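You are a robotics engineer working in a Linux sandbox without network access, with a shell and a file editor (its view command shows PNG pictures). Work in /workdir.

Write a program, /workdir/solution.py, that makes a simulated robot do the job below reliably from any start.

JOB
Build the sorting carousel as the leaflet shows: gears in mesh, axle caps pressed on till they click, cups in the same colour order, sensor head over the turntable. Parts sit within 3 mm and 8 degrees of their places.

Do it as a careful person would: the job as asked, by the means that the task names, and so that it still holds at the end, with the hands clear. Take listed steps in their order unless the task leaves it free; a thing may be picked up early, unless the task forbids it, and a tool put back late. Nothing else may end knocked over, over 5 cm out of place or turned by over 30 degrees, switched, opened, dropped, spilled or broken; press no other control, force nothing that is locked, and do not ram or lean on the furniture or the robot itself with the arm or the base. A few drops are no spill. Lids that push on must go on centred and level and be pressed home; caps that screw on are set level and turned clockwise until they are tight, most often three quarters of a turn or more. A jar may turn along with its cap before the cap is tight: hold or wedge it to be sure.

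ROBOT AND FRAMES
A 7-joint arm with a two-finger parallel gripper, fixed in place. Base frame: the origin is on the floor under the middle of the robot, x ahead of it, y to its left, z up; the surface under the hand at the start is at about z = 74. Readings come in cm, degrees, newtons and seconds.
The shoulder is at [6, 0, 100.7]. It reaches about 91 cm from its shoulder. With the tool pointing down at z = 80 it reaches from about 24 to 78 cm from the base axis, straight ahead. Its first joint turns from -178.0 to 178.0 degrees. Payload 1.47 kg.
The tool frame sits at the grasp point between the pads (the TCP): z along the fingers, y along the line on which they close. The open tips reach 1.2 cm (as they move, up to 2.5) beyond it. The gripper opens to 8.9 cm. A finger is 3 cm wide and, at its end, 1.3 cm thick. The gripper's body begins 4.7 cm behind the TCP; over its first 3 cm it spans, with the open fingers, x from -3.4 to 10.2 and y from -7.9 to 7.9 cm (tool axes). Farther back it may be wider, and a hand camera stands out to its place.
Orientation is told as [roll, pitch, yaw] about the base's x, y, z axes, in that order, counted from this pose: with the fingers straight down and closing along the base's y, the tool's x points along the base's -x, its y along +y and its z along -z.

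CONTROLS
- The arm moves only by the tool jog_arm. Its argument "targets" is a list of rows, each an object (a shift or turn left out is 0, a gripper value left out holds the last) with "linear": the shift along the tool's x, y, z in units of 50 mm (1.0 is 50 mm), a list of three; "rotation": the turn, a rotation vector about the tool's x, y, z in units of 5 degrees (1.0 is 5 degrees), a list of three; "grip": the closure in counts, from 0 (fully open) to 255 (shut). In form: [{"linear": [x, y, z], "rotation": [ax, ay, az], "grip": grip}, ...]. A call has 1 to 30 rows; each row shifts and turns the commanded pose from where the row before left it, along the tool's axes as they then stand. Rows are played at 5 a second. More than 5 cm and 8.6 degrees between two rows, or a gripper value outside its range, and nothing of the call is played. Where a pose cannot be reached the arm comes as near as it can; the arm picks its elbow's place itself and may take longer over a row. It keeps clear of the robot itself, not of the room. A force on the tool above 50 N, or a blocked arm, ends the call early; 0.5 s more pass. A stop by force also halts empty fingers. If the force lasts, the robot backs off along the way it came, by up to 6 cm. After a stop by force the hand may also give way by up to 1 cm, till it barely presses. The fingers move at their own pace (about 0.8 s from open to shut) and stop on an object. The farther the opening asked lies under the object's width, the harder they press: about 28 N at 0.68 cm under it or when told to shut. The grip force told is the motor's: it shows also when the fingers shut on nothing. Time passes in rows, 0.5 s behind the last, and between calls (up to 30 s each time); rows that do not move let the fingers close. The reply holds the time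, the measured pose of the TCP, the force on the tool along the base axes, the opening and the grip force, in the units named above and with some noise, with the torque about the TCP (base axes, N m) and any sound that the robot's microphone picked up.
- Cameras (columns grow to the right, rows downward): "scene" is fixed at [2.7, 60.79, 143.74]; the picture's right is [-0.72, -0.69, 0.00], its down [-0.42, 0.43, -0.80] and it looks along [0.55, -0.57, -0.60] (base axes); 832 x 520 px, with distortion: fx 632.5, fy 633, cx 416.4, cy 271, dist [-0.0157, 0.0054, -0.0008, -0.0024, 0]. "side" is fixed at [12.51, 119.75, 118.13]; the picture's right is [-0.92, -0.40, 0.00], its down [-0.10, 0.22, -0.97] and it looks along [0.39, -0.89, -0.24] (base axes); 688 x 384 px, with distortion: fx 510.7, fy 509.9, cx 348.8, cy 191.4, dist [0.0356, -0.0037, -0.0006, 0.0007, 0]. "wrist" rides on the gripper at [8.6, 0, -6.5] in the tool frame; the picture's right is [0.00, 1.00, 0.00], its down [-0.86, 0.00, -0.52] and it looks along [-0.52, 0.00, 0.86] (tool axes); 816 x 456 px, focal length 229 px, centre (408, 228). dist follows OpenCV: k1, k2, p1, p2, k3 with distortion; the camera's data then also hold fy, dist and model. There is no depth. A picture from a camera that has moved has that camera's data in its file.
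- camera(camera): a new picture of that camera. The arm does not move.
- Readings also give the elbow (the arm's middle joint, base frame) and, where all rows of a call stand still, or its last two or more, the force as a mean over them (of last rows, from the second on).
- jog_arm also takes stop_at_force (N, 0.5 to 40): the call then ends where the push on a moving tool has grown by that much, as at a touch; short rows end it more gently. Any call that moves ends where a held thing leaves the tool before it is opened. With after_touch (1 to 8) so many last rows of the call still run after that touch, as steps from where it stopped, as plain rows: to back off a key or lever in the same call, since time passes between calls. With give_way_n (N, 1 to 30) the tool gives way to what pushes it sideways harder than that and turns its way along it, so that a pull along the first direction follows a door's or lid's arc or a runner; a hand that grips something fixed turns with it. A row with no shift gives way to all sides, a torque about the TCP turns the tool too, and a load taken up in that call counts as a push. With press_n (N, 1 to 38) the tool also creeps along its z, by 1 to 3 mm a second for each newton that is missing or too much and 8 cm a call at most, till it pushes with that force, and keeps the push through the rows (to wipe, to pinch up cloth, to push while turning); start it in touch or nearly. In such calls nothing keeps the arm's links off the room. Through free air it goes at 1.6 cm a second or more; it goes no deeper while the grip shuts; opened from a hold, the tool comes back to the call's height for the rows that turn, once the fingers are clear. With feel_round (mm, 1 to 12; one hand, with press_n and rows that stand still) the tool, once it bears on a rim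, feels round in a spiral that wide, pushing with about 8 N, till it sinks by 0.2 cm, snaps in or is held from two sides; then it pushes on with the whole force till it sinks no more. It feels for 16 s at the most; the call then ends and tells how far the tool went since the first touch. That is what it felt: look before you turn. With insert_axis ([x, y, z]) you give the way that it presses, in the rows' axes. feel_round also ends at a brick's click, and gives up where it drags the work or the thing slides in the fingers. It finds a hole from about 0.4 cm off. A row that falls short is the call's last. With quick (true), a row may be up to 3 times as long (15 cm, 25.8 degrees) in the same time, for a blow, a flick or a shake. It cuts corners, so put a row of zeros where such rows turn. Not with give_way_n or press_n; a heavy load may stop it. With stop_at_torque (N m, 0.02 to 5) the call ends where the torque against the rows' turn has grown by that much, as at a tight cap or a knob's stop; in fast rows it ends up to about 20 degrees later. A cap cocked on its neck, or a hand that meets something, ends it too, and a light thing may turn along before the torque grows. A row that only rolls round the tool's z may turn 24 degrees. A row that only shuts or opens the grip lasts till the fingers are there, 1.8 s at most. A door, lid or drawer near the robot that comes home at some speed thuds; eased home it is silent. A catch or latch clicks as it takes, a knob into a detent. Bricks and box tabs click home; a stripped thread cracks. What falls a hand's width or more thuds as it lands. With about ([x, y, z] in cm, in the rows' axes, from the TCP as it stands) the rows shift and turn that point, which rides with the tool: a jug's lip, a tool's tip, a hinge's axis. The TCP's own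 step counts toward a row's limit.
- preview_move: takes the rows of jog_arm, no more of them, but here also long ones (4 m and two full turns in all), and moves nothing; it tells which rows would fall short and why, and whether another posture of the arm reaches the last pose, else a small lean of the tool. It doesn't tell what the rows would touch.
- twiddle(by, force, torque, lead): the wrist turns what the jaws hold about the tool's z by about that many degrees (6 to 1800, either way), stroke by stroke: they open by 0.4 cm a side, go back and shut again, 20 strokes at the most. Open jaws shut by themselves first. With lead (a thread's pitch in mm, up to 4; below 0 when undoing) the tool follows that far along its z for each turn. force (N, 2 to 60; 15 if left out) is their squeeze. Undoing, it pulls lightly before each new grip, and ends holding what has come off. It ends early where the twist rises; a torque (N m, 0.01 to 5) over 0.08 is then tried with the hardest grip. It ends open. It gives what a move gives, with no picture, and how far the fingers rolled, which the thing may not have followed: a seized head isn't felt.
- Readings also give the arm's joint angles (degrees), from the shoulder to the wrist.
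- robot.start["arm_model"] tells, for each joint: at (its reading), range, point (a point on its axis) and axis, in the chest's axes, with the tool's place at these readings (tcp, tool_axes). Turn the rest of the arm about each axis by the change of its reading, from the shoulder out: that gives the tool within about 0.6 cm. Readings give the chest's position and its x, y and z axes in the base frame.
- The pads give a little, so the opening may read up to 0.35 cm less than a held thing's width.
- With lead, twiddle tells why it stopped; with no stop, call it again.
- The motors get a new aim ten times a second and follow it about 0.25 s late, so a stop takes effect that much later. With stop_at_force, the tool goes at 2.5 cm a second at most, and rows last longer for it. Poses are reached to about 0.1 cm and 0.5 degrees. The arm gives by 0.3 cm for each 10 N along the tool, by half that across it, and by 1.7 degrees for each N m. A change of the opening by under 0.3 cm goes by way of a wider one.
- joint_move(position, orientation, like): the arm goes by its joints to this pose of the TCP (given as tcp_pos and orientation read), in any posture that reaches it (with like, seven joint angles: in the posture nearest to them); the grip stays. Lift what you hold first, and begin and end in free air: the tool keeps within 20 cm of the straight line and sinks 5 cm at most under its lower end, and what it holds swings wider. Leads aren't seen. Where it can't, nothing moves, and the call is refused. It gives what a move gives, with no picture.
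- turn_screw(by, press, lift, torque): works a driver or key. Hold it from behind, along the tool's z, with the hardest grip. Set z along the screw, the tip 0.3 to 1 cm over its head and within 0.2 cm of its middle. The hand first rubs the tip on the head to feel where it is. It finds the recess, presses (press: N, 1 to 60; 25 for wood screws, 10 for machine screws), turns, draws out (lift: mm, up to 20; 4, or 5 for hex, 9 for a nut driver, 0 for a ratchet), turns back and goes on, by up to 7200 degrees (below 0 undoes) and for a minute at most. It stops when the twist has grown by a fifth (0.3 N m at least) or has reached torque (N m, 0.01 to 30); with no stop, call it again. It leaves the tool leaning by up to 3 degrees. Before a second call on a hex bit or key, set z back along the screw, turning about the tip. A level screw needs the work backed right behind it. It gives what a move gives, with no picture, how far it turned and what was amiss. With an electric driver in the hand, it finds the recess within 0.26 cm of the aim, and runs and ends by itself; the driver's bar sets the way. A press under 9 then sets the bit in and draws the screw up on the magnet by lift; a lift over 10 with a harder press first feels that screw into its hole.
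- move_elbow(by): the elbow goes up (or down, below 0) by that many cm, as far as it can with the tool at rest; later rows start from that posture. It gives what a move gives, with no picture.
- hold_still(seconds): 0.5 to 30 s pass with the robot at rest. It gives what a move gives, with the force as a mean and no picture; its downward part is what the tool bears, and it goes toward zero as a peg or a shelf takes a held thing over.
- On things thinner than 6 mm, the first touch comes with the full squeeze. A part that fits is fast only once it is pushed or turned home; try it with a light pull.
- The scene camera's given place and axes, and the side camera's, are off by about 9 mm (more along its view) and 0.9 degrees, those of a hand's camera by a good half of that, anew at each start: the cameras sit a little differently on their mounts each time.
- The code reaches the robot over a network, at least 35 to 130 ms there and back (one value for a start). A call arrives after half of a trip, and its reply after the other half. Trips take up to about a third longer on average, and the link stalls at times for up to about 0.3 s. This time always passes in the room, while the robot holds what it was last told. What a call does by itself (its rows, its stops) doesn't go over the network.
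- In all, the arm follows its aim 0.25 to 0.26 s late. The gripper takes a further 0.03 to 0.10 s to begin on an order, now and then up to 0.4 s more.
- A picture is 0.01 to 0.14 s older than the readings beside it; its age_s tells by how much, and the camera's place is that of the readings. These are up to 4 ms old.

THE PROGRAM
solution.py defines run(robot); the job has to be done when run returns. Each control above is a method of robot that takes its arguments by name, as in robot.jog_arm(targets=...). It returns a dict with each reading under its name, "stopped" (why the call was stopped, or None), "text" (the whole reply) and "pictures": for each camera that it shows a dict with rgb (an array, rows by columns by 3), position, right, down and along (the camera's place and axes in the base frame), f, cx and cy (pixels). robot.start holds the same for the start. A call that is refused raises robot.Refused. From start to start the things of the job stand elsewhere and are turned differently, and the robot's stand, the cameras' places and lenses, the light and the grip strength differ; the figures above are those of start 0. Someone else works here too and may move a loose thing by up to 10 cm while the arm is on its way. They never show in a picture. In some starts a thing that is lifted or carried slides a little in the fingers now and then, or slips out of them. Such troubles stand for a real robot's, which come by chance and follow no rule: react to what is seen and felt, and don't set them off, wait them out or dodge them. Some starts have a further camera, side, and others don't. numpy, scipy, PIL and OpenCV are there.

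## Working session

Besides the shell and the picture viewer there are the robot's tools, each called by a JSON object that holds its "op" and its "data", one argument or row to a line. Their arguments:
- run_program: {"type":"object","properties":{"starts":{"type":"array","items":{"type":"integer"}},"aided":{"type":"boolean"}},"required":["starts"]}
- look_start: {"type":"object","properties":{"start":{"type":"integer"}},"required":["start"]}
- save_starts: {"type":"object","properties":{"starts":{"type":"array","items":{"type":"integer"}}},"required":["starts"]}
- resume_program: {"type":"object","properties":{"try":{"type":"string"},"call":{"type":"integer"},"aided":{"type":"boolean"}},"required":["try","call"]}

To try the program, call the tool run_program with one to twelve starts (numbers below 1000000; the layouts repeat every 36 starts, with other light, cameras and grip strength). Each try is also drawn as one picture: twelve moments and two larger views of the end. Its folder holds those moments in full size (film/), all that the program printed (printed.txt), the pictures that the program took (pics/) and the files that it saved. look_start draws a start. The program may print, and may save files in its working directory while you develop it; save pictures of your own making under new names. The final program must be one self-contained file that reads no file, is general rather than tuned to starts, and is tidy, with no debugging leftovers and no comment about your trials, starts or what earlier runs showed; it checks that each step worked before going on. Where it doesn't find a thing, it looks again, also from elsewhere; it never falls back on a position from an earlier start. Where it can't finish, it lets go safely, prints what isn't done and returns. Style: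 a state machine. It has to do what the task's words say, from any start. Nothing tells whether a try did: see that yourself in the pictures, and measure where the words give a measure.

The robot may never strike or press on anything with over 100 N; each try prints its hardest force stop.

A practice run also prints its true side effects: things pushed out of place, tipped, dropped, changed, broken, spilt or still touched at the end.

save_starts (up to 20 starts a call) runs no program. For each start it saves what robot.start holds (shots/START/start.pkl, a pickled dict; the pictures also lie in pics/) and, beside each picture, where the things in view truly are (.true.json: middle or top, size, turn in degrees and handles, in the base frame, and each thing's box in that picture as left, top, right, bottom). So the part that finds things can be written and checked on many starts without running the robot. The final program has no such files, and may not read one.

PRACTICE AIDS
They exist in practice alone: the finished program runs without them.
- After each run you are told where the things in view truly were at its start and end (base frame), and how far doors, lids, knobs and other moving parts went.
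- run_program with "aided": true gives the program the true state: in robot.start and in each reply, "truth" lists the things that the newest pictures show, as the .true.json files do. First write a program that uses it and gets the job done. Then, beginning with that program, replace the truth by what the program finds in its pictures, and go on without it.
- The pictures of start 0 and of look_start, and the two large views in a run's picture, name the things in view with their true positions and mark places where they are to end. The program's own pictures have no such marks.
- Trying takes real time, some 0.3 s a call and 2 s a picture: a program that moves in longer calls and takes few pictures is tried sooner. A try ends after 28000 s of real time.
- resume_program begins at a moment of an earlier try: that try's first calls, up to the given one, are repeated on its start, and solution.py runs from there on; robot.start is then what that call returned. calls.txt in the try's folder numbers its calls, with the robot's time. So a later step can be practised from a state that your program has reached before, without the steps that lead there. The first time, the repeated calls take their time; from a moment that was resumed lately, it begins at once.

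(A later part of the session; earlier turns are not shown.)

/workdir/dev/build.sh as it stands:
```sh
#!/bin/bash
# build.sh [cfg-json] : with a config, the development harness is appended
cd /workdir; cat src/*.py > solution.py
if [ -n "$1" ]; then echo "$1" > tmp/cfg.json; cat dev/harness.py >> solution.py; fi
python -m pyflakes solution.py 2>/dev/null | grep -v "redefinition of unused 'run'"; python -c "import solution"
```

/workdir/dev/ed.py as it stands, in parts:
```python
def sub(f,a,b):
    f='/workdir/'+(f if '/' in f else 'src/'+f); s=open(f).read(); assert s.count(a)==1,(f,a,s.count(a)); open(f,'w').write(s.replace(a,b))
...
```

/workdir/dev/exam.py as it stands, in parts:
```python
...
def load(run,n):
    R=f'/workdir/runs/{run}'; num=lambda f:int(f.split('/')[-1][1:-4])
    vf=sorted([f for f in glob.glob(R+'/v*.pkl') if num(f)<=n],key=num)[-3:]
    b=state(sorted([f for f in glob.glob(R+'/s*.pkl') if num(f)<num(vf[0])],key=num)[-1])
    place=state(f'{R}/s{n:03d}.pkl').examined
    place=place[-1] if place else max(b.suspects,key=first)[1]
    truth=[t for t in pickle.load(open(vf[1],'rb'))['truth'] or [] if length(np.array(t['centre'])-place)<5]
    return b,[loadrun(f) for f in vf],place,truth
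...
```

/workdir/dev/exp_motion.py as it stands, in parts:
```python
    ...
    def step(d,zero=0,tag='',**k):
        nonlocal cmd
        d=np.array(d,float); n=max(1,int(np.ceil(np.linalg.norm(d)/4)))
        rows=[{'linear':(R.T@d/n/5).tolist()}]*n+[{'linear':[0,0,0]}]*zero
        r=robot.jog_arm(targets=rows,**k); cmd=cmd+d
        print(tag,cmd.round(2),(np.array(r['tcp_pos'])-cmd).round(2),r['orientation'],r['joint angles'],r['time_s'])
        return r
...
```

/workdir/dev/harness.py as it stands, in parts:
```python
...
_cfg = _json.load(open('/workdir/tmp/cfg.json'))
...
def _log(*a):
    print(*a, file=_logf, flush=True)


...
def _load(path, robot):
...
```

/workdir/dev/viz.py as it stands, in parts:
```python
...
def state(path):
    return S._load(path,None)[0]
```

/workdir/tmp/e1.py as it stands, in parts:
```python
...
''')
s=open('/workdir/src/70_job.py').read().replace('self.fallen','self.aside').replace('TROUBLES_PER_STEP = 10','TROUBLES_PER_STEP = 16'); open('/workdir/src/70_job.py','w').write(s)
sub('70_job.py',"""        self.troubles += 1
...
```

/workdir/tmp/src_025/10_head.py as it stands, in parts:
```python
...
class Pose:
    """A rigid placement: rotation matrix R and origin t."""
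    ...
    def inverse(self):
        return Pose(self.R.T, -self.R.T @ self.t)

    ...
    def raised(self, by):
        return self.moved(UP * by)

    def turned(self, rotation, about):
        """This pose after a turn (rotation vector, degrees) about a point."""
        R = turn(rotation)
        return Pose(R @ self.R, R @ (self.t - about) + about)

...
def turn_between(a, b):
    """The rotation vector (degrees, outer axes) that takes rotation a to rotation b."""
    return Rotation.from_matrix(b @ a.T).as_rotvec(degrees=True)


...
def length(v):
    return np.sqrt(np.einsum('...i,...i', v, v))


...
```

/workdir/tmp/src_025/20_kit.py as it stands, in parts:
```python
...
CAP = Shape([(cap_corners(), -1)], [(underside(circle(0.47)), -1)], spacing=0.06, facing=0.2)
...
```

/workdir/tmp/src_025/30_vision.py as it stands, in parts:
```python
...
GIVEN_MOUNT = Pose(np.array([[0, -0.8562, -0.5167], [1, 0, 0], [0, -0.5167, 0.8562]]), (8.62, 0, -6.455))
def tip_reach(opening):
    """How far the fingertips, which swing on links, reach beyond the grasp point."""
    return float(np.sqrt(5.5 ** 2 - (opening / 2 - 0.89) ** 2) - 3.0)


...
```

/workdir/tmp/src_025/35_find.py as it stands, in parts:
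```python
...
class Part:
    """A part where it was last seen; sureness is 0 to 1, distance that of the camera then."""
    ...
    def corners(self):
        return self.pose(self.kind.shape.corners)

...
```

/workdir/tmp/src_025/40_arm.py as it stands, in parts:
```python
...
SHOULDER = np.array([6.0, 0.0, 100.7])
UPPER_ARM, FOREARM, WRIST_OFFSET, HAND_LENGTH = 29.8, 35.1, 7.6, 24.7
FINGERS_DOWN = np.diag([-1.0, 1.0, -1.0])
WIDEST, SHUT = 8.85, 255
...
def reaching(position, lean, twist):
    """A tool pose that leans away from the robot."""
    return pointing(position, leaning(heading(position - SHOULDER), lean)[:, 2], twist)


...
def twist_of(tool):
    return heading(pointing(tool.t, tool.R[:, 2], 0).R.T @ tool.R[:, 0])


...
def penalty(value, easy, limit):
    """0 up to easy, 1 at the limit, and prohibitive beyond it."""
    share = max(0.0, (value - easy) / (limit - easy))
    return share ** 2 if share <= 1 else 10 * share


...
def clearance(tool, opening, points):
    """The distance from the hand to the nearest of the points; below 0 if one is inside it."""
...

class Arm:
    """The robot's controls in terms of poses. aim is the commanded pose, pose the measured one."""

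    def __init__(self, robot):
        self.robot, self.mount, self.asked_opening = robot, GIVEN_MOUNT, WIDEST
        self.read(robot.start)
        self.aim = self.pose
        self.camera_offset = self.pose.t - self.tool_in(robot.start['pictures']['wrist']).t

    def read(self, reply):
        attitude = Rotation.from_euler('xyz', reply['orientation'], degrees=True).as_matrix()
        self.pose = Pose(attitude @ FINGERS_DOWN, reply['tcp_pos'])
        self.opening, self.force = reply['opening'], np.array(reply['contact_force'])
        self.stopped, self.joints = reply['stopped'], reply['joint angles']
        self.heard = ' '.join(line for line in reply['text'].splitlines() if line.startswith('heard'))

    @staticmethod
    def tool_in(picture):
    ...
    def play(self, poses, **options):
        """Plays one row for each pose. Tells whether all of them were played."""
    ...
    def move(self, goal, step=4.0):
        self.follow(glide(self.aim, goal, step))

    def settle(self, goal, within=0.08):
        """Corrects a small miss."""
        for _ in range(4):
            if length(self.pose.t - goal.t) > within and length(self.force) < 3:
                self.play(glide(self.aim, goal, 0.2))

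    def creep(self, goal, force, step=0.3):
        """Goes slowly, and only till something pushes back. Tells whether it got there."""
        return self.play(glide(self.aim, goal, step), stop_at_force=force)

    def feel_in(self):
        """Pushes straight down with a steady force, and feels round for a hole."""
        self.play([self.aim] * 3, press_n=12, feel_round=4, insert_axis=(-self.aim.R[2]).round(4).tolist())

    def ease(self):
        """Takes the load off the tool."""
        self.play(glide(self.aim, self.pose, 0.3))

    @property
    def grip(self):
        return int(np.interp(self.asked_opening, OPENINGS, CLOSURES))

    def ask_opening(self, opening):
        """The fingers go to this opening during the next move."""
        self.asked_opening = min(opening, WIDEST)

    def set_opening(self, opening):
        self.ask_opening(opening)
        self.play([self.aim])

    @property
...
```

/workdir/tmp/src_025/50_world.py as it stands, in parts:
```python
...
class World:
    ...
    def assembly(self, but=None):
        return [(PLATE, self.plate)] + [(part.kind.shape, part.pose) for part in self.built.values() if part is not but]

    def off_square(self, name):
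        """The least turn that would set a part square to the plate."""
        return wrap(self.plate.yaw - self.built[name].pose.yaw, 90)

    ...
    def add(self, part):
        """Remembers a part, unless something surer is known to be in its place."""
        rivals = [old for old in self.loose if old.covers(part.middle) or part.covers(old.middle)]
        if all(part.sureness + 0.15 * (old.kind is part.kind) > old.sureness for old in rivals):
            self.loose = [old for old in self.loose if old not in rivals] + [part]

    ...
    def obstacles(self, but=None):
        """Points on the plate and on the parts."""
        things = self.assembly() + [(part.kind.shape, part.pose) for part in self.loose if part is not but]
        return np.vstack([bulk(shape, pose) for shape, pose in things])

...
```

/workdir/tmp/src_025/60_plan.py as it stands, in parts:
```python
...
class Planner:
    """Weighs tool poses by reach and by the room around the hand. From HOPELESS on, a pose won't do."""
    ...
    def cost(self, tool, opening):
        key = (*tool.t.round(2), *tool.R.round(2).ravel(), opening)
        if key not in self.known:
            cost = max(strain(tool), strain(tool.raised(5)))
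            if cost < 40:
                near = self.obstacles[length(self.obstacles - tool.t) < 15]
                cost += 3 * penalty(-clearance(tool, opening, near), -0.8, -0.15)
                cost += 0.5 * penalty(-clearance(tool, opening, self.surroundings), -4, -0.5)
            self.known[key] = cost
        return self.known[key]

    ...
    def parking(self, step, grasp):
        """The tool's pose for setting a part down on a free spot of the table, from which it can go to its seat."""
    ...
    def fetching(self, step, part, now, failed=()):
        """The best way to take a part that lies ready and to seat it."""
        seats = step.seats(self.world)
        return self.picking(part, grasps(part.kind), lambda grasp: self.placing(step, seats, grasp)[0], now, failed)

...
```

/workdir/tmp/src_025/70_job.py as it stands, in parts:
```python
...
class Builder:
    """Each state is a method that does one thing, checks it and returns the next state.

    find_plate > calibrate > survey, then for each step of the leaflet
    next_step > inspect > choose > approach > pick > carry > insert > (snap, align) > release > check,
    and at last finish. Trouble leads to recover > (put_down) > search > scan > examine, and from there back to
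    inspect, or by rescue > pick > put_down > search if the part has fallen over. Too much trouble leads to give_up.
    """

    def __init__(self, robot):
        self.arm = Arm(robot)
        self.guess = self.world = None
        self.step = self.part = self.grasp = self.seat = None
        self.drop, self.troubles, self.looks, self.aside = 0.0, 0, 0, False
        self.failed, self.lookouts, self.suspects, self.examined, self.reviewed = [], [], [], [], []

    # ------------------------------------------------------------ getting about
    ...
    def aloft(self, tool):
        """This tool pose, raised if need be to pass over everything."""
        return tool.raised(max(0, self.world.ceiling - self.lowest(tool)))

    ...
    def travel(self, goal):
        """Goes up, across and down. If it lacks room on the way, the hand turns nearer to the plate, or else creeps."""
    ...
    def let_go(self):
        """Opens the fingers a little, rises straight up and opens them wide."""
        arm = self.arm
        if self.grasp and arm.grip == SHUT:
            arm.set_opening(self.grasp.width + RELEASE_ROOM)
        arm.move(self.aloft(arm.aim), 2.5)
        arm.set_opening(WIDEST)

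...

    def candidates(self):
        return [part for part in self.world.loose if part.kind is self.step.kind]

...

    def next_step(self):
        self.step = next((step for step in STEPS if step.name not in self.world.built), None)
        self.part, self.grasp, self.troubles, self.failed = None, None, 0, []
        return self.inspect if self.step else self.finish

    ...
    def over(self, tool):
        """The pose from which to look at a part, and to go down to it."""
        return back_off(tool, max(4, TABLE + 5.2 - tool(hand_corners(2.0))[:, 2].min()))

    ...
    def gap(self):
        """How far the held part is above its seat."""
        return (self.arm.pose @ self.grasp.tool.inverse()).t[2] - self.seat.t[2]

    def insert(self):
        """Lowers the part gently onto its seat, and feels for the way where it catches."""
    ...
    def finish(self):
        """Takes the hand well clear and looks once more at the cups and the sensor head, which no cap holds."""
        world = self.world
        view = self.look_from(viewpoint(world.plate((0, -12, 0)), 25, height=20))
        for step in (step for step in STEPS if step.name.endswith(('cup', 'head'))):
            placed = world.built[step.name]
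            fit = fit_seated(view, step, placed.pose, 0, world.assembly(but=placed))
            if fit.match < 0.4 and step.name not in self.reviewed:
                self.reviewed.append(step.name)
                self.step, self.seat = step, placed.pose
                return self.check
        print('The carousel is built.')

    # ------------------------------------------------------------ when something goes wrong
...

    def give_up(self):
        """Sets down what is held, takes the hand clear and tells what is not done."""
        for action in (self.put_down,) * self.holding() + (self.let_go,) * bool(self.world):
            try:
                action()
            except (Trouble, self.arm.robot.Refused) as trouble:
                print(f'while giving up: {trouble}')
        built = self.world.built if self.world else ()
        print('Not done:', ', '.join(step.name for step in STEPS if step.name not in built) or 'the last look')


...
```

```bash
cd /workdir && sed -n 60,140p dev/harness.py; ls runs/023_start9/s56* runs/023_start9/s57*; sed -n 1,40p dev/exam.py
```

```text
                return KINDS[p[1]]
            if p[2] not in objs:
                objs[p[2]] = globals()[p[1]].__new__(globals()[p[1]])
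                objs[p[2]].__dict__.update(p[3])
            return objs[p[2]]
    d, state, n = U(open(path, 'rb')).load()
    b = Builder.__new__(Builder)
    b.__dict__.update(d)
    b.step = next((s for s in STEPS if s.name == b.step), None)
    b.arm.robot = robot
    b.arm.__dict__.pop('grip', None); b.arm.__dict__.setdefault('asked_opening', WIDEST); b.__dict__.setdefault('aside', b.__dict__.get('fallen'))
    return b, state, n


def _rel(a, c, b):
    m = b.step.kind.shape.middle
    return np.r_[(c.pose(m) - a.pose(m)) @ b.arm.pose.R, turn_between(a.pose.R, c.pose.R) @ b.arm.pose.R[:, 1]]


_rec = {}


def _watch(owner, name):
    inner = owner[name] if isinstance(owner, dict) else getattr(owner, name)

    def outer(*a, **k):
        r = inner(*a, **k)
        _rec.setdefault(name, []).append((r, a))
        return r
    owner.__setitem__(name, outer) if isinstance(owner, dict) else setattr(owner, name, outer)


for _n in ('calibrate', 'fit_turn', 'fit_held', 'fit_seated', 'fit_fallen'):
    _watch(globals(), _n)
for _n in ('picking', 'placing'):
    _watch(Planner, _n)
_watch(Trouble, '__init__')


def _report(b, name):
    try:
        w = b.world
        last = lambda n: _rec[n][-1][0]
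        if name == 'calibrate':
            return f'match {last("calibrate")[0].match:.2f} {last("calibrate")[0].numbers} plate {w.plate.t} {w.plate.yaw:.2f}'
        if name == 'survey':
            return '; '.join(f'{p.kind.name} {p.middle[:2].round(1)} {p.sureness:.2f}' for p in w.loose)
        if name in ('approach', 'rescue'):
            t = b.part.pose @ b.grasp.tool
            cost = next((r[0] for r, a in _rec['picking'] if r[2] is b.grasp), -1)
        if name == 'approach':
            return f'{b.part.middle} yaw {b.part.pose.yaw:.1f} sure {b.part.sureness:.2f} cost {cost:.2f} lean {np.degrees(np.arccos(-t.R[2, 2] * .99999)):.0f}{"ASIDE" * b.aside} twist {twist_of(t):.0f}'
        if name == 'carry':
            text = f'cost {last("placing")[0]:.2f} drop {b.drop} twist {twist_of(b.seat @ b.grasp.tool):.0f}'
            if 'fit_held' in _rec:
                h = last('fit_held')
                text += f' still {h[0].match:.2f} n={h[0].count} {h[0].numbers} slid {h[1].match:.2f} {_rel(*h, b)}'
            return text
        if name == 'examine':
            p = last('fit_fallen')
            return f'sure {p.sureness:.2f} at {w.plate.inverse()(p.middle)} askew {p.kind.askew(p.pose.R):.0f} low {p.corners[:, 2].min() - TABLE:.2f}'
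        if name == 'rescue':
            c, lean, h = setting(b.part.kind, b.grasp)
            return f'cost {cost:.2f} lean {np.degrees(np.arctan2(t.R[2, 0], -t.R[2, 2])):.0f} slant {t.R[2, 1]:.2f} twist {twist_of(t):.0f} put {c:.1f} lean {lean} askew {b.part.kind.askew(leaning(0, lean) @ b.grasp.tool.R.T):.0f}'
        if name == 'scan':
            return ' '.join(f'{s:.2f}{p.round(1)}' for s, p in sorted(b.suspects, key=first, reverse=True)[:4])
        if name in ('insert', 'snap'):
            return f'gap {b.gap():.2f}'
        if name == 'check':
            return f'match {[round(f.match, 2) for f, a in _rec["fit_seated"]]} n={_rec["fit_seated"][-3][0].count} {_rec["fit_seated"][-3][0].numbers}'
        if name == 'finish':
            return '; '.join(f'{a[1].name} {f.match:.2f}/{f.count}' for f, a in _rec['fit_seated'])
        if name == 'inspect' and b.step.mates:
            return 'match ' + ','.join(f'{f.match:.2f}' for f, a in _rec['fit_turn'])
    except Exception as e:
        return 'no report ' + type(e).__name__[:3]
    return ''


if _cfg.get('patch'):
    exec(open('/workdir/tmp/' + _cfg['patch']).read())
runs/023_start9/s561.pkl
runs/023_start9/s562.pkl
runs/023_start9/s565.pkl
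runs/023_start9/s572.pkl
runs/023_start9/s574.pkl
"""exam.py RUN:N ... : replays examine at state N (the call number at which it ended)"""
import sys,glob,time; sys.path.insert(0,'/workdir/dev')
from viz import *
def load(run,n):
    R=f'/workdir/runs/{run}'; num=lambda f:int(f.split('/')[-1][1:-4])
    vf=sorted([f for f in glob.glob(R+'/v*.pkl') if num(f)<=n],key=num)[-3:]
    b=state(sorted([f for f in glob.glob(R+'/s*.pkl') if num(f)<num(vf[0])],key=num)[-1])
    place=state(f'{R}/s{n:03d}.pkl').examined
    place=place[-1] if place else max(b.suspects,key=first)[1]
    truth=[t for t in pickle.load(open(vf[1],'rb'))['truth'] or [] if length(np.array(t['centre'])-place)<5]
    return b,[loadrun(f) for f in vf],place,truth
def redo(run,n):
    b,vs,place,truth=load(run,n); k=b.step.kind; t=time.time()
    p=b.world.measure(vs,k,place)
    return b,vs,p,truth,time.time()-t
if __name__=='__main__':
    ims=[]; SIZE=400 if len(sys.argv)<4 else 200
    for a in sys.argv[1:]:
        run,n=a.split(':'); run=run.replace('_','_start'); b,vs,p,truth,dt=redo(run,int(n)); k=p.kind
        print(a,k.name,f'{p.sureness:.2f}',p.middle.round(2),f'a{k.askew(p.pose.R):.0f}/{heading(p.pose.R[:,2]):.0f} low {p.corners[:,2].min()-TABLE:.2f} {dt:.0f}s',[(t['centre'],t.get('tilt')) for t in truth])
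        ims+=[overlay(v,k.shape,p.pose,SIZE,text=a) for v in vs]
    grid(ims,1200//SIZE)
```

```bash
cd /workdir && head -20 dev/viz.py; cat > dev/wrist.py <<'E'
import sys,glob,time; sys.path.insert(0,'/workdir/dev')
from viz import *
M=pickle.load(open('/workdir/shots/0/start.pkl','rb'))['arm_model']
def fk(q):
    T=Pose(); pts=[]; axs=[]
    for p,a,q0,qi in zip(M['point'],M['axis'],M['at'],q):
        T=T@Pose().turned(np.array(a)*(qi-q0),np.array(p,float)); pts.append(T(p)+[0,0,100.7]); axs.append(T.R@a)
    return np.array(pts),np.array(axs),T(M['tcp'])+[0,0,100.7]
if __name__=='__main__':
    b=state('runs/023_start9/s565.pkl')
    tool=Planner(b.world).parking(b.step,b.grasp)
    print('tool',tool.t,tool.R.round(2),twist_of(tool))
    obs=b.world.obstacles()
    for up in (0,1.2):
        t=tool.raised(up); print('clearance all',clearance(t,4.6,obs))
    kn=b.world.built['crank'].pose((2.79,0,3.58)); print('knob',kn,'in tool',tool.raised(1.2).inverse()(kn))
    b2=state('runs/023_start9/s572.pkl'); p,a,t=fk(b2.arm.joints); print(b2.arm.joints,t,b2.arm.pose.t); print('joint6 in tool',b2.arm.pose.inverse()(p[5]),'axis',a[5]@b2.arm.pose.R,'elbow',b2.arm.pose.inverse()(p[3]))
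E
python dev/wrist.py
```

```text
import sys; sys.path.insert(0,'/workdir'); sys.path.insert(0,'/workdir/dev')
import pickle, numpy as np, cv2
import solution as S
from solution import *
np.set_printoptions(suppress=True,linewidth=200,precision=3)
def mkview(pic,mount,opening=8.87):
    C=Rotation.from_matrix(np.stack([pic['right'],pic['down'],pic['along']],1)).as_matrix()
    return View(pic,Pose(C,pic['position'])@GIVEN_MOUNT.inverse(),opening,mount)
def loadv(run,names,mount): return [mkview(pickle.load(open(f'{run}/{n}.pkl','rb'))['pic'],mount) for n in names]
def overlay(view,shape,pose,size=300,half=None,others=(),text=''):
    own,nrm,sh=view.edges(shape,pose,others)
    px=view.project(pose(shape.corners)); c=(px.min(0)+px.max(0))/2; half=half or min(300,np.ptp(px,axis=0).max()/2*1.15+4)
    k=size/2/half
    M=np.array([[k,0,size/2-k*c[0]],[0,k,size/2-k*c[1]]])
    im=cv2.warpAffine(view.rgb,M,(size,size),flags=cv2.INTER_CUBIC).clip(0,255).astype(np.uint8)[:,:,::-1].copy()
    if len(own):
        q=view.project(pose(own)); m,w,_=view.nearest_edges(q,nrm,sh,1.5)
        for p,mm,ww in zip(q*k+M[:,2],m,w):
            cv2.circle(im,tuple((p*16).astype(int)),12,(255,255,0) if abs(mm)<.8 and ww>.25 else (255,0,255),-1,cv2.LINE_AA,4)
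    cv2.putText(im,text,(2,12),0,0.4,(0,0,255),1,cv2.LINE_AA)Traceback (most recent call last):
  File "/workdir/dev/wrist.py", line 10, in <module>
    b=state('runs/023_start9/s565.pkl')
  File "/workdir/dev/viz.py", line 34, in state
    return S._load(path,None)[0]
           ^^^^^^^
AttributeError: module 'solution' has no attribute '_load'
```

```bash
cd /workdir && dev/build.sh '{}' && python dev/wrist.py
```

```text
tool [ 63.332 -30.449  76.662] [[ 0.28 -0.85  0.44]
 [-0.45 -0.52 -0.72]
 [ 0.85  0.   -0.53]] 30.511443703856653
clearance all -1.7893135277074634
clearance all -0.9237318025218881
knob [ 57.42  -15.163  82.86 ] in tool [ -4.305  -2.95  -16.32 ]
[38.4, 65.8, -62.5, 108.0, 93.4, -1.0, -20.7] [ 63.265 -31.104  87.88 ] [ 63.25 -31.12  87.86]
joint6 in tool [ -7.095  -2.694 -24.694] axis [ 0.355 -0.935 -0.001] elbow [ -8.86    4.939 -58.92 ]
```

```bash
cd /workdir && cat dev/ed.py | head -20 && python - <<'E'
import sys; sys.path.insert(0,'dev')
from ed import *
sub('src/40_arm.py',"UPPER_ARM, FOREARM, WRIST_OFFSET, HAND_LENGTH = 29.8, 35.1, 7.6, 24.7","UPPER_ARM, FOREARM, WRIST_OFFSET, WRIST_RADIUS, HAND_LENGTH = 29.8, 35.1, 7.6, 5.5, 24.7")
sub('src/40_arm.py','''class Arm:
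    """The robot's controls in terms of poses. aim is the commanded pose, pose the measured one."""

    def __init__(self, robot):
        self.robot, self.mount, self.asked_opening = robot, GIVEN_MOUNT, WIDEST
''','''def room_for(tool, opening, points):
    """The clearance of the hand and of the wrist's joint, on whichever side that stands; exact up to 1 cm."""
    own = tool.inverse()(points)
    radius = length(own[:, :2])
    joint = np.hypot(radius - WRIST_OFFSET, own[:, 2] + HAND_LENGTH).min() - WRIST_RADIUS
    return min(joint, clearance(tool, opening, points[(radius < 12.5) & (own[:, 2] < 3.5)]))


class Arm:
    """The robot's controls in terms of poses.

    aim is the commanded pose, pose the measured one; caps_on counts the caps heard to snap on and not to pop loose.
    """

    def __init__(self, robot):
        self.robot, self.mount, self.asked_opening, self.caps_on = robot, GIVEN_MOUNT, WIDEST, 0
''')
sub('src/40_arm.py','''if line.startswith('heard'))
''','''if line.startswith('heard'))
        self.caps_on += self.heard.count('snap') - self.heard.count('pop')
''')
sub('src/60_plan.py','''                near = self.obstacles[length(self.obstacles - tool.t) < 15]
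                cost += 3 * penalty(-clearance(tool, opening, near), -0.8, -0.15)
''','''                cost += 3 * penalty(-room_for(tool, opening, self.obstacles), -0.8, -0.15)
''')
sub('src/50_world.py',"things = self.assembly() + [(part","things = self.assembly(but) + [(part")
sub('src/50_world.py','''    def off_square(self, name):''','''    @property
    def caps(self):
        return [name for name in self.built if name.startswith('cap')]

    def off_square(self, name):''')
sub('src/70_job.py','''    inspect, or by rescue > pick > put_down > search if the part has fallen over. Too much trouble leads to give_up.
''','''    inspect, or by rescue > pick > put_down > search if the part has fallen over. Too much trouble leads to give_up.
    A cap that pops loose leads to refasten.
''')
sub('src/70_job.py',"self.drop, self.troubles, self.looks, self.aside = 0.0, 0, 0, False","self.drop, self.troubles, self.looks, self.refastenings, self.aside = 0.0, 0, 0, 0, False")
sub('src/70_job.py','''    def candidates(self):''','''    def cap_is_loose(self):
        return self.arm.caps_on < len(self.world.caps)

    def candidates(self):''')
sub('src/70_job.py','''    def next_step(self):
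''','''    def next_step(self):
        if self.cap_is_loose() and self.refastenings < 3:
            return self.refasten
''')
sub('src/70_job.py',"        print('The carousel is built.')\n","        print('Not done: a cap is loose.' if self.cap_is_loose() else 'The carousel is built.')\n")
sub('src/70_job.py','''    def give_up(self):''','''    def refasten(self):
        """Presses with shut fingers on each cap that they can get at, till the loose one snaps on or is missed."""
        arm, world = self.arm, self.world
        self.refastenings += 1
        for name in reversed(world.caps):
            planner, top = Planner(world, world.built[name]), world.built[name].pose((0, 0, CAP.corners[:, 2].max()))
            tools = [reaching(top, 0, twist).raised(tip_reach(0)) for twist in sorted(range(-120, 121, 15), key=abs)]
            tool = min(tools, key=lambda tool: planner.cost(tool, 0))
            if self.cap_is_loose() and planner.cost(tool, 0) < Planner.HOPELESS:
                arm.ask_opening(0)
                self.travel(tool.raised(1.5))
                arm.settle(tool.raised(1.5))
                arm.creep(tool.raised(-0.6), 18, 0.15)
                if arm.pose.t[2] < tool.t[2] - 0.35:
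                    del world.built[name]
                self.let_go()
        return self.next_step

    def give_up(self):''')
sub('dev/harness.py',"    b.arm.robot = robot\n    b.arm.__dict__.pop","    b.arm.robot = robot\n    b.__dict__.setdefault('refastenings', 0); b.arm.__dict__.setdefault('caps_on', len(b.world.caps) if b.world else 0)\n    b.arm.__dict__.pop")
E
sed -n 140,200p dev/harness.py; cat tmp/slip.py; awk 'length>120' src/*.py; dev/build.sh '{}' && python dev/wrist.py
```

```text
def sub(f,a,b):
    f='/workdir/'+(f if '/' in f else 'src/'+f); s=open(f).read(); assert s.count(a)==1,(f,a,s.count(a)); open(f,'w').write(s.replace(a,b))
def between(f,a,z,b):
    f='/workdir/'+(f if '/' in f else 'src/'+f); s=open(f).read(); assert s.count(a)==1,(f,a,s.count(a)); i=s.index(a); j=s.index(z,i) if z else len(s); open(f,'w').write(s[:i]+b+s[j:])
if _cfg.get('patch'):
    exec(open('/workdir/tmp/' + _cfg['patch']).read())


def run(robot):
    spy = _Spy(robot)
    only = _cfg.get('only', {}).get(_os.getcwd().split('start')[-1])
    if only:
        STEPS[:] = [s for s in STEPS if any(s.name.startswith(o) for o in only)]
    _log('began', _time.ctime())
    if robot.start.get('time_s') != 0:
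        b, name, spy.n = _load(_cfg['resume'], spy)
        name = _cfg.get('state') or name
    else:
        b, name = Builder(spy), 'find_plate'
    spy.b = b
    t0 = _time.time()
    try:
        while name:
            if name == 'choose' and b.step.name == _cfg.get('stop'):
                break
            t = _time.process_time()
            nxt = b.advance(getattr(b, name)) if hasattr(b, 'advance') else getattr(b, name)()
            _log(f'{name} [{b.step and b.step.name}] ->{spy.n} cpu {_time.process_time() - t:.1f}', _report(b, name))
            name = nxt and nxt.__name__
            for _, a in _rec.get('__init__', ()):
                _log('TROUBLE', a[1])
            _rec.clear()
            _dump(b, name, spy)
    except Exception:
        _log(_tb.format_exc())
        print(_tb.format_exc()[-600:])
    try:
        r = robot.camera(camera='scene')
        if r.get('truth'):
            _pickle.dump(r['truth'], open('end_truth.pkl', 'wb'))
    except Exception:
        pass
    print('real', round(_time.time() - t0), 'calls', spy.n)
# opens the fingers somewhere on the way, once for each listed step
_rng = np.random.default_rng(int(_os.getcwd().split('start')[-1]) + _cfg.get('seed', 0)) if _logf else None
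_carry, _dropped = Builder.carry, set()
def carry(self):
    name = self.step.name
    if name in _dropped or not any(name.startswith(d) for d in _cfg['drop']):
        return _carry(self)
    _dropped.add(name)
    arm = self.arm
    def follow(poses, **options):
        del arm.follow
        low = next((k for k, p in enumerate(poses) if length((p.t - poses[0].t)[:2]) > 1), 3)
        k = int(min(len(poses) - 2, _rng.integers(low, max(low + 1, int(low + _cfg.get('share', 1.0) * (len(poses) - low))))))
        if _cfg.get('late'):
            over = [i for i, p in enumerate(poses[:-2]) if self.world.off_plate(p.t) < 1 and length((p.t - poses[-1].t)[:2]) > 2]
            k = int(_rng.choice(over)) + 1 if over else k
        poses = poses[:k + 2]
        if len(poses) > 30:
            arm.play(poses[:-30]); poses = poses[-30:]
        rows = []
        for i, pose in enumerate(poses):
            rows.append({'linear': ((pose.t - arm.aim.t) @ arm.aim.R / 5).round(5).tolist(),
                         'rotation': (turn_between(arm.aim.R, pose.R) @ arm.aim.R / 5).round(5).tolist(),
                         'grip': 255 if i < len(poses) - 3 else 0})
            arm.aim = pose
        arm.read(arm.robot.jog_arm(targets=rows))
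        _log('DROP', name, self.world.plate.inverse()(arm.pose.t))
        raise Trouble('dropped')
    arm.follow = follow
    return _carry(self)
def give_up(self):
    _log('SKIP', self.step.name)
    if not _cfg.get('go_on'):
        return None
    try:
        self.let_go()
    except Trouble:
        pass
    self.world.built[self.step.name] = Part(self.step.kind, self.step.seats(self.world)[0])
    return self.next_step
_scan = Builder.scan
def scan(self):
    try:
        return _scan(self)
    except Trouble:
        self.troubles += 3
        raise
Builder.carry, Builder.give_up, Builder.scan = carry, give_up, scan
TROUBLES_PER_STEP = _cfg.get('troubles', 6)
tool [ 62.779 -31.467  76.662] [[ 0.53  0.03  0.85]
 [ 0.01 -1.    0.02]
 [ 0.85  0.   -0.53]] -30.511443703856628
clearance all 6.1030074054296755
clearance all 6.329351251137834
knob [ 57.42  -15.163  82.86 ] in tool [  1.627 -16.441  -6.826]
[38.4, 65.8, -62.5, 108.0, 93.4, -1.0, -20.7] [ 63.265 -31.104  87.88 ] [ 63.25 -31.12  87.86]
joint6 in tool [ -7.095  -2.694 -24.694] axis [ 0.355 -0.935 -0.001] elbow [ -8.86    4.939 -58.92 ]
```

```bash
cd /workdir && cat > dev/replan.py <<'E'
"""Replans every recorded approach with the old and the new clearance."""
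import sys,glob,time; sys.path.insert(0,'/workdir/dev')
from viz import *
new=S.room_for
def old(tool,opening,points): return clearance(tool,opening,points[length(points-tool.t)<15])
T=[0,0]; n=0
for R in sys.argv[1:]:
    seen=set()
    for f in sorted(glob.glob(f'/workdir/runs/{R}/s*.pkl')):
        b,name,_=S._load(f,None)
        if name!='pick' or b.aside or b.step.name in seen: continue
        seen.add(b.step.name); res=[]
        for i,fn in enumerate((old,new)):
            S.room_for=fn; t=time.process_time()
            c,p,g=Planner(b.world,b.part).fetching(b.step,b.part,b.arm.aim); T[i]+=time.process_time()-t
            res.append((c,p@g.tool))
        n+=1
        if abs(res[0][0]-res[1][0])>0.01: print(R,b.step.name,[round(r[0],2) for r in res],round(length(turn_between(res[0][1].R,res[1][1].R))))
print(n,T)
E
(python dev/replan.py 021_start5 021_start15 021_start16 019_start11 > tmp/r1.txt &) ; python dev/replan.py 021_start17 021_start21 021_start22 019_start14; sleep 20; cat tmp/r1.txt
cat > tmp/pop.py <<'E'
# after a cap has snapped on, pulls it loose again (cfg "pop": {step prefix: height}); a height over 2 takes it away
_release, _done = Builder.release, set()
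def release(self):
    name = self.step.name
    h = next((v for k, v in _cfg['pop'].items() if name.startswith(k)), None)
    if h is None or name in _done:
        return _release(self)
    _done.add(name)
    arm = self.arm
    for k in range(12):
        arm.play([arm.aim.raised(0.1 * i) for i in (1, 2, 2)])
        if 'pop' in arm.heard:
            break
    _log('POPPED', name, arm.caps_on, self.gap())
    if h > 2:
        tool = Planner(self.world).parking(self.step, self.grasp)
        self.travel(self.aloft(tool)); arm.move(tool.raised(3), 2.5); arm.creep(tool.raised(-0.05), 4, 0.5)
        self.world.built[name] = Part(self.step.kind, self.seat)
        self.let_go()
        return self.next_step
    arm.creep(arm.aim.raised(h - self.gap()), 3)
    return _release(self)
Builder.release = release
E
dev/build.sh '{"patch":"pop.py","pop":{"cap for the medium":0.3,"cap for the small":5,"cap for the large":0.3,"cap for the pinion":0.3},"stop":"green cup"}'
```

```text
80 [140.70676413900003, 133.10584996199975]
80 [145.518414386, 139.28112484500002]
```

{"op": "run_program", "data": {
  "starts": [36,37],
  "aided": true
}}

```text
start 36: the program ran to its end; ended at 986 s after 414 calls; force stops 0; side effects: none; picture: runs/027_start36/film.png
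truly, at the start (base frame, cm): large gear middle [63.1, -28.8, 75.9], turned -1.0 degrees; medium gear middle [73.4, -34.4, 74.5], turned -95.0 degrees; small gear middle [46.6, -9.2, 74.5], turned -72.0 degrees; pinion middle [65.9, -38.1, 75.9], turned -69.0 degrees; brass bush middle [54.5, -29.3, 74.7], turned 117.0 degrees; brass bush middle [79.8, 10.5, 74.7], turned 117.0 degrees; brass bush middle [72.9, -23.3, 74.7], turned 71.0 degrees; brass bush middle [76.6, -18.4, 74.7], turned -8.0 degrees; turntable middle [75.1, 31.9, 75.5], turned -71.0 degrees; red sorting cup middle [46.9, 35.0, 75.2], turned 2.0 degrees; green sorting cup middle [44.1, 21.8, 75.2], turned 76.0 degrees; blue sorting cup middle [53.8, 19.9, 75.2], turned -96.0 degrees; yellow sorting cup middle [59.1, 28.8, 75.2], turned 43.0 degrees; crank handle middle [44.7, -19.2, 75.8], turned 55.0 degrees; square mast middle [48.4, -31.9, 74.7], turned -7.0 degrees; sensor head middle [54.8, -40.2, 75.2], turned 61.0 degrees
truly, at the end (base frame, cm): large gear middle [66.0, 3.2, 78.3], turned 180.0 degrees; medium gear middle [64.0, -3.0, 76.9], turned 16.0 degrees; small gear middle [67.0, -6.4, 76.9], turned -138.0 degrees; pinion middle [65.3, -9.7, 78.3], turned -8.0 degrees; brass bush middle [65.3, -9.7, 75.7], turned 148.0 degrees; brass bush middle [64.0, -3.0, 75.7], turned -158.0 degrees; brass bush middle [67.0, -6.4, 75.7], turned -73.0 degrees; brass bush middle [66.0, 3.2, 75.7], turned 0.0 degrees; turntable middle [66.0, 3.2, 80.8], turned -180.0 degrees; red sorting cup middle [69.1, 0.2, 81.0], turned -89.0 degrees; green sorting cup middle [44.1, 21.8, 75.2], turned 76.0 degrees; blue sorting cup middle [53.8, 19.9, 75.2], turned -96.0 degrees; yellow sorting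 cup middle [59.1, 28.8, 75.2], turned 43.0 degrees; crank handle middle [63.8, -9.6, 81.1], turned 172.0 degrees; square mast middle [48.4, -31.9, 74.7], turned -7.0 degrees; sensor head middle [54.8, -40.2, 75.2], turned 61.0 degrees
bush for the small gear: the arm did not get there (stopped in row 27: the held thing left the tool; the commanded pose is now the measured one)
cap for the small gear: nothing of the right width is between the fingers
real 758 calls 413

start 37: the program ran to its end; ended at 830 s after 352 calls; force stops 0; side effects: none; picture: runs/027_start37/film.png
truly, at the start (base frame, cm): large gear middle [70.1, -31.3, 75.9], turned 8.0 degrees; medium gear middle [70.8, -43.6, 74.5], turned -9.0 degrees; small gear middle [69.5, -52.8, 74.5], turned 66.0 degrees; pinion middle [48.8, -26.5, 75.9], turned 167.0 degrees; brass bush middle [54.0, -18.7, 74.7], turned -81.0 degrees; brass bush middle [60.5, -30.3, 74.7], turned 168.0 degrees; brass bush middle [58.2, -34.6, 74.7], turned -58.0 degrees; brass bush middle [57.7, 13.8, 74.7], turned 4.0 degrees; turntable middle [75.8, 21.4, 75.5], turned 31.0 degrees; red sorting cup middle [47.2, 24.1, 75.2], turned 137.0 degrees; green sorting cup middle [50.6, -13.3, 75.2], turned 118.0 degrees; blue sorting cup middle [40.7, 7.9, 75.2], turned 7.0 degrees; yellow sorting cup middle [50.2, 7.8, 75.2], turned 31.0 degrees; crank handle middle [59.8, -48.4, 75.8], turned -155.0 degrees; square mast middle [49.9, -36.3, 74.7], turned -8.0 degrees; sensor head middle [50.9, -47.4, 75.2], turned 65.0 degrees
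truly, at the end (base frame, cm): large gear middle [66.0, -6.8, 78.3], turned 0.0 degrees; medium gear middle [63.9, -13.0, 76.9], turned 104.0 degrees; small gear middle [67.0, -16.4, 76.9], turned 25.0 degrees; pinion middle [65.2, -19.7, 78.3], turned 165.0 degrees; brass bush middle [66.0, -6.8, 75.7], turned -175.0 degrees; brass bush middle [64.0, -13.0, 75.7], turned -147.0 degrees; brass bush middle [65.2, -19.7, 75.7], turned -72.0 degrees; brass bush middle [67.0, -16.4, 75.7], turned -24.0 degrees; turntable middle [66.0, -6.8, 80.8], turned -1.0 degrees; red sorting cup middle [69.0, -10.0, 81.0], turned 46.0 degrees; green sorting cup middle [50.6, -13.3, 75.2], turned 118.0 degrees; blue sorting cup middle [40.7, 7.9, 75.2], turned 7.0 degrees; yellow sorting cup middle [50.2, 7.8, 75.2], turned 31.0 degrees; crank handle middle [63.7, -19.4, 81.1], turned 165.0 degrees; square mast middle [49.9, -36.3, 74.7], turned -8.0 degrees; sensor head middle [50.9, -47.4, 75.2], turned 65.0 degrees
real 628 calls 351
```

```bash
cd /workdir && for s in 36 37; do echo == $s; grep -E "POPPED|refasten|heard|TROUBLE|^check \[(cap|crank|red|turn)|^inspect \[(crank|red|turn)|leant" runs/027_start$s/log.txt | cut -c1-200; python - <<E
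import pickle
t=pickle.load(open('runs/027_start$s/end_truth.pkl','rb')); t=t['things'] if isinstance(t,dict) else t
print([(x['name'][:6],x['centre'],x['tilt']) for x in t if x['name'].split()[0] in('crank','turntable')])
E
done
```

```text
== 36
    #60 jog_ 30  t 187.6 [67.7, -7.85, 87.61] err [ 0.66 -1.89  0.03] F [0.7, 0.8, -0.7] o 0.02 j37 -18.6 66.3 2.9s heard: thud | stopped in row 27: the held thing left the tool; the commanded pose is
TROUBLE the arm did not get there (stopped in row 27: the held thing left the tool; the commanded pose is now the measured one)
    #213 jog_ 3  t 560.5 [64.01, -3.01, 80.14] err [-0.03  0.08  0.44] F [-4.9, 1.3, 11.3] o 1.79 j37 12.0 47.9 0.7s heard: snap
    #217 jog_ 3  t 565.4 [64.19, -3.04, 80.92] err [ 0.18 -0.03  0.18] F [-2.6, 0.3, 0.9] o 1.79 j37 12.0 47.8 0.7s heard: pop
POPPED cap for the medium gear 0 0.7399847250390792
check [cap for the medium gear] ->222 cpu 0.2 match [1.0, 1.0, 0.37] n=136 [-0.01  0.01  0.02 -0.03 -0.11 -0.  ]
    #225 jog_ 16 {'stop_at_force': 18} t 579.5 [63.99, -2.99, 81.45] err [-0.02  0.01  0.54] F [-3.8, 0.8, 10.1] o 0.0 j37 17.3 7.9 1.4s heard: snap
refasten [cap for the medium gear] ->228 cpu 0.5 
TROUBLE nothing of the right width is between the fingers
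    #262 jog_ 3  t 681.2 [67.03, -6.37, 80.21] err [-0.02  0.03  0.61] F [-7.0, 0.5, 11.3] o 1.77 j37 22.9 -55.2 0.7s heard: snap
    #266 jog_ 3  t 686.1 [67.05, -6.37, 80.68] err [ 0.03 -0.01 -0.02] F [0.3, 1.2, -0.2] o 1.77 j37 23.0 -55.2 0.7s heard: pop
POPPED cap for the small gear 1 0.35000431033540735
refasten [cap for the small gear] ->280 cpu 0.7 
    #294 jog_ 3  t 748.6 [66.98, -6.38, 80.24] err [-0.04  0.04  0.63] F [-6.0, 0.3, 9.5] o 1.81 j37 18.3 -42.3 0.7s heard: snap
check [cap for the small gear] ->299 cpu 0.3 match [0.79, 0.49, 0.43] n=136 [ 0.    0.   -0.03 -0.04  0.04 -0.  ]
inspect [turntable] ->301 cpu 0.9 match 0.91
check [turntable] ->316 cpu 0.6 match [0.86, 0.86, 0.46] n=804 [-0.04  0.03 -0.02  0.05  0.19 -0.29]
inspect [crank] ->318 cpu 0.9 match 0.87
check [crank] ->334 cpu 1.3 match [0.74, 0.73, 0.39] n=303 [-0.02  0.08  0.22 -0.5  -0.78  1.42]
    #349 jog_ 3  t 868.9 [65.74, 3.21, 85.37] err [0.01 0.02 0.57] F [-5.7, 1.3, 9.8] o 1.81 j37 5.4 6.3 0.7s heard: snap
    #353 jog_ 3  t 873.8 [65.7, 3.2, 85.94] err [-0.04 -0.01 -0.02] F [0.3, -0.2, -0.1] o 1.81 j37 5.4 6.4 0.7s heard: pop
POPPED cap for the large gear 2 0.5489397954864756
check [cap for the large gear] ->358 cpu 0.2 match [0.99, 0.99, 0.4] n=136 [-0.   -0.01  0.11  0.02 -0.15  0.  ]
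refasten [cap for the large gear] ->370 cpu 1.0 
    #386 jog_ 3  t 934.8 [65.22, -9.7, 83.18] err [-0.05 -0.    0.75] F [-4.6, 1.4, 10.2] o 1.73 j37 -0.7 5.7 1.0s heard: snap
    #389 jog_ 3  t 938.7 [65.32, -9.67, 83.72] err [0.1  0.03 0.15] F [-3.4, -0.9, -2.2] o 1.73 j37 -0.8 5.8 0.8s heard: pop
POPPED cap for the pinion 2 0.5100735046460443
check [cap for the pinion] ->394 cpu 0.3 match [0.46, 0.42, 0.3] n=136 [-0.    0.    0.05 -0.01 -0.04 -0.  ]
inspect [red cup] ->396 cpu 2.3 match 0.86
check [red cup] ->411 cpu 0.3 match [0.71, 0.9, 0.36] n=273 [ 0.01  0.05 -0.02  1.25 -1.65 -0.  ]
[('turnta', [66.0, 3.2, 80.8], 0), ('crank ', [63.8, -9.6, 81.1], 9)]
== 37
    #171 jog_ 3  t 445.6 [63.65, -13.14, 80.69] err [-0.01 -0.02  0.43] F [-3.6, 2.8, 8.5] o 1.79 j37 18.7 -69.7 0.8s heard: snap
    #175 jog_ 3  t 450.8 [63.57, -13.15, 81.3] err [-0.08 -0.01  0.01] F [1.8, 1.0, 1.4] o 1.79 j37 18.3 -69.1 0.7s heard: pop
POPPED cap for the medium gear 0 0.5806336245399706
check [cap for the medium gear] ->180 cpu 0.2 match [0.72, 0.72, 0.67] n=136 [ 0.01 -0.01 -0.06  0.04  0.12 -0.  ]
    #183 jog_ 16 {'stop_at_force': 18} t 467.2 [64.02, -13.02, 81.57] err [ 0.04 -0.    0.66] F [-5.3, 1.1, 10.0] o 0.01 j37 -5.3 -2.5 1.4s heard: snap
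refasten [cap for the medium gear] ->186 cpu 0.5 
    #201 jog_ 3  t 505.7 [67.01, -16.45, 80.17] err [-0.04 -0.02  0.59] F [-9.5, 3.2, 11.7] o 1.77 j37 -12.9 68.6 0.9s heard: snap
    #204 jog_ 3  t 509.8 [67.0, -16.49, 80.58] err [-0.02 -0.02  0.02] F [0.5, -0.6, 0.0] o 1.77 j37 -13.0 68.7 0.8s heard: pop
POPPED cap for the small gear 1 0.3601575790115703
refasten [cap for the small gear] ->217 cpu 0.7 
    #231 jog_ 3  t 574.3 [67.02, -16.44, 80.24] err [ 0.04 -0.05  0.78] F [-8.5, 1.8, 12.8] o 1.74 j37 -6.7 71.9 1.0s heard: snap
check [cap for the small gear] ->236 cpu 0.2 match [0.61, 0.27, 0.33] n=136 [-0.    0.   -0.03  0.04  0.03  0.  ]
inspect [turntable] ->238 cpu 1.0 match 0.83
check [turntable] ->255 cpu 0.7 match [0.82, 0.81, 0.73] n=813 [ 0.03 -0.    0.07 -0.03  0.23 -0.2 ]
inspect [crank] ->257 cpu 0.7 match 0.66
check [crank] ->272 cpu 1.3 match [0.65, 0.55, 0.42] n=301 [ 0.   -0.11  0.14 -0.26 -1.05  0.77]
    #285 jog_ 3  t 705.0 [65.8, -7.21, 85.28] err [-0.01 -0.02  0.77] F [-6.4, 0.5, 11.4] o 1.73 j37 9.2 -73.6 0.7s heard: snap
    #288 jog_ 3  t 709.1 [65.78, -7.17, 85.74] err [0.01 0.04 0.05] F [-0.4, 0.2, 0.1] o 1.73 j37 9.2 -73.6 0.7s heard: pop
POPPED cap for the large gear 2 0.4107154044248631
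check [cap for the large gear] ->293 cpu 0.3 match [0.89, 0.89, 0.36] n=136 [-0.    0.01  0.01 -0.02  0.09 -0.  ]
refasten [cap for the large gear] ->308 cpu 1.0 
    #322 jog_ 3  t 775.2 [65.35, -19.76, 83.26] err [ 0.04 -0.04  0.79] F [-3.4, 1.3, 11.8] o 1.78 j37 -8.1 -6.7 2.3s heard: snap
    #326 jog_ 3  t 780.6 [65.4, -19.82, 83.99] err [ 0.04 -0.05  0.15] F [0.0, -0.3, 0.1] o 1.78 j37 -8.1 -6.7 1.4s heard: pop
POPPED cap for the pinion 2 0.7296793940336954
check [cap for the pinion] ->331 cpu 0.3 match [0.32, 0.13, 0.15] n=136 [ 0.   -0.01 -0.05  0.02  0.04 -0.  ]
inspect [red cup] ->333 cpu 2.3 match 0.75
check [red cup] ->349 cpu 0.4 match [0.9, 0.59, 0.29] n=280 [ 0.01  0.02  0.09 -0.43  0.74  0.  ]
[('turnta', [66.0, -6.8, 80.8], 0), ('crank ', [63.7, -19.4, 81.1], 9)]
```

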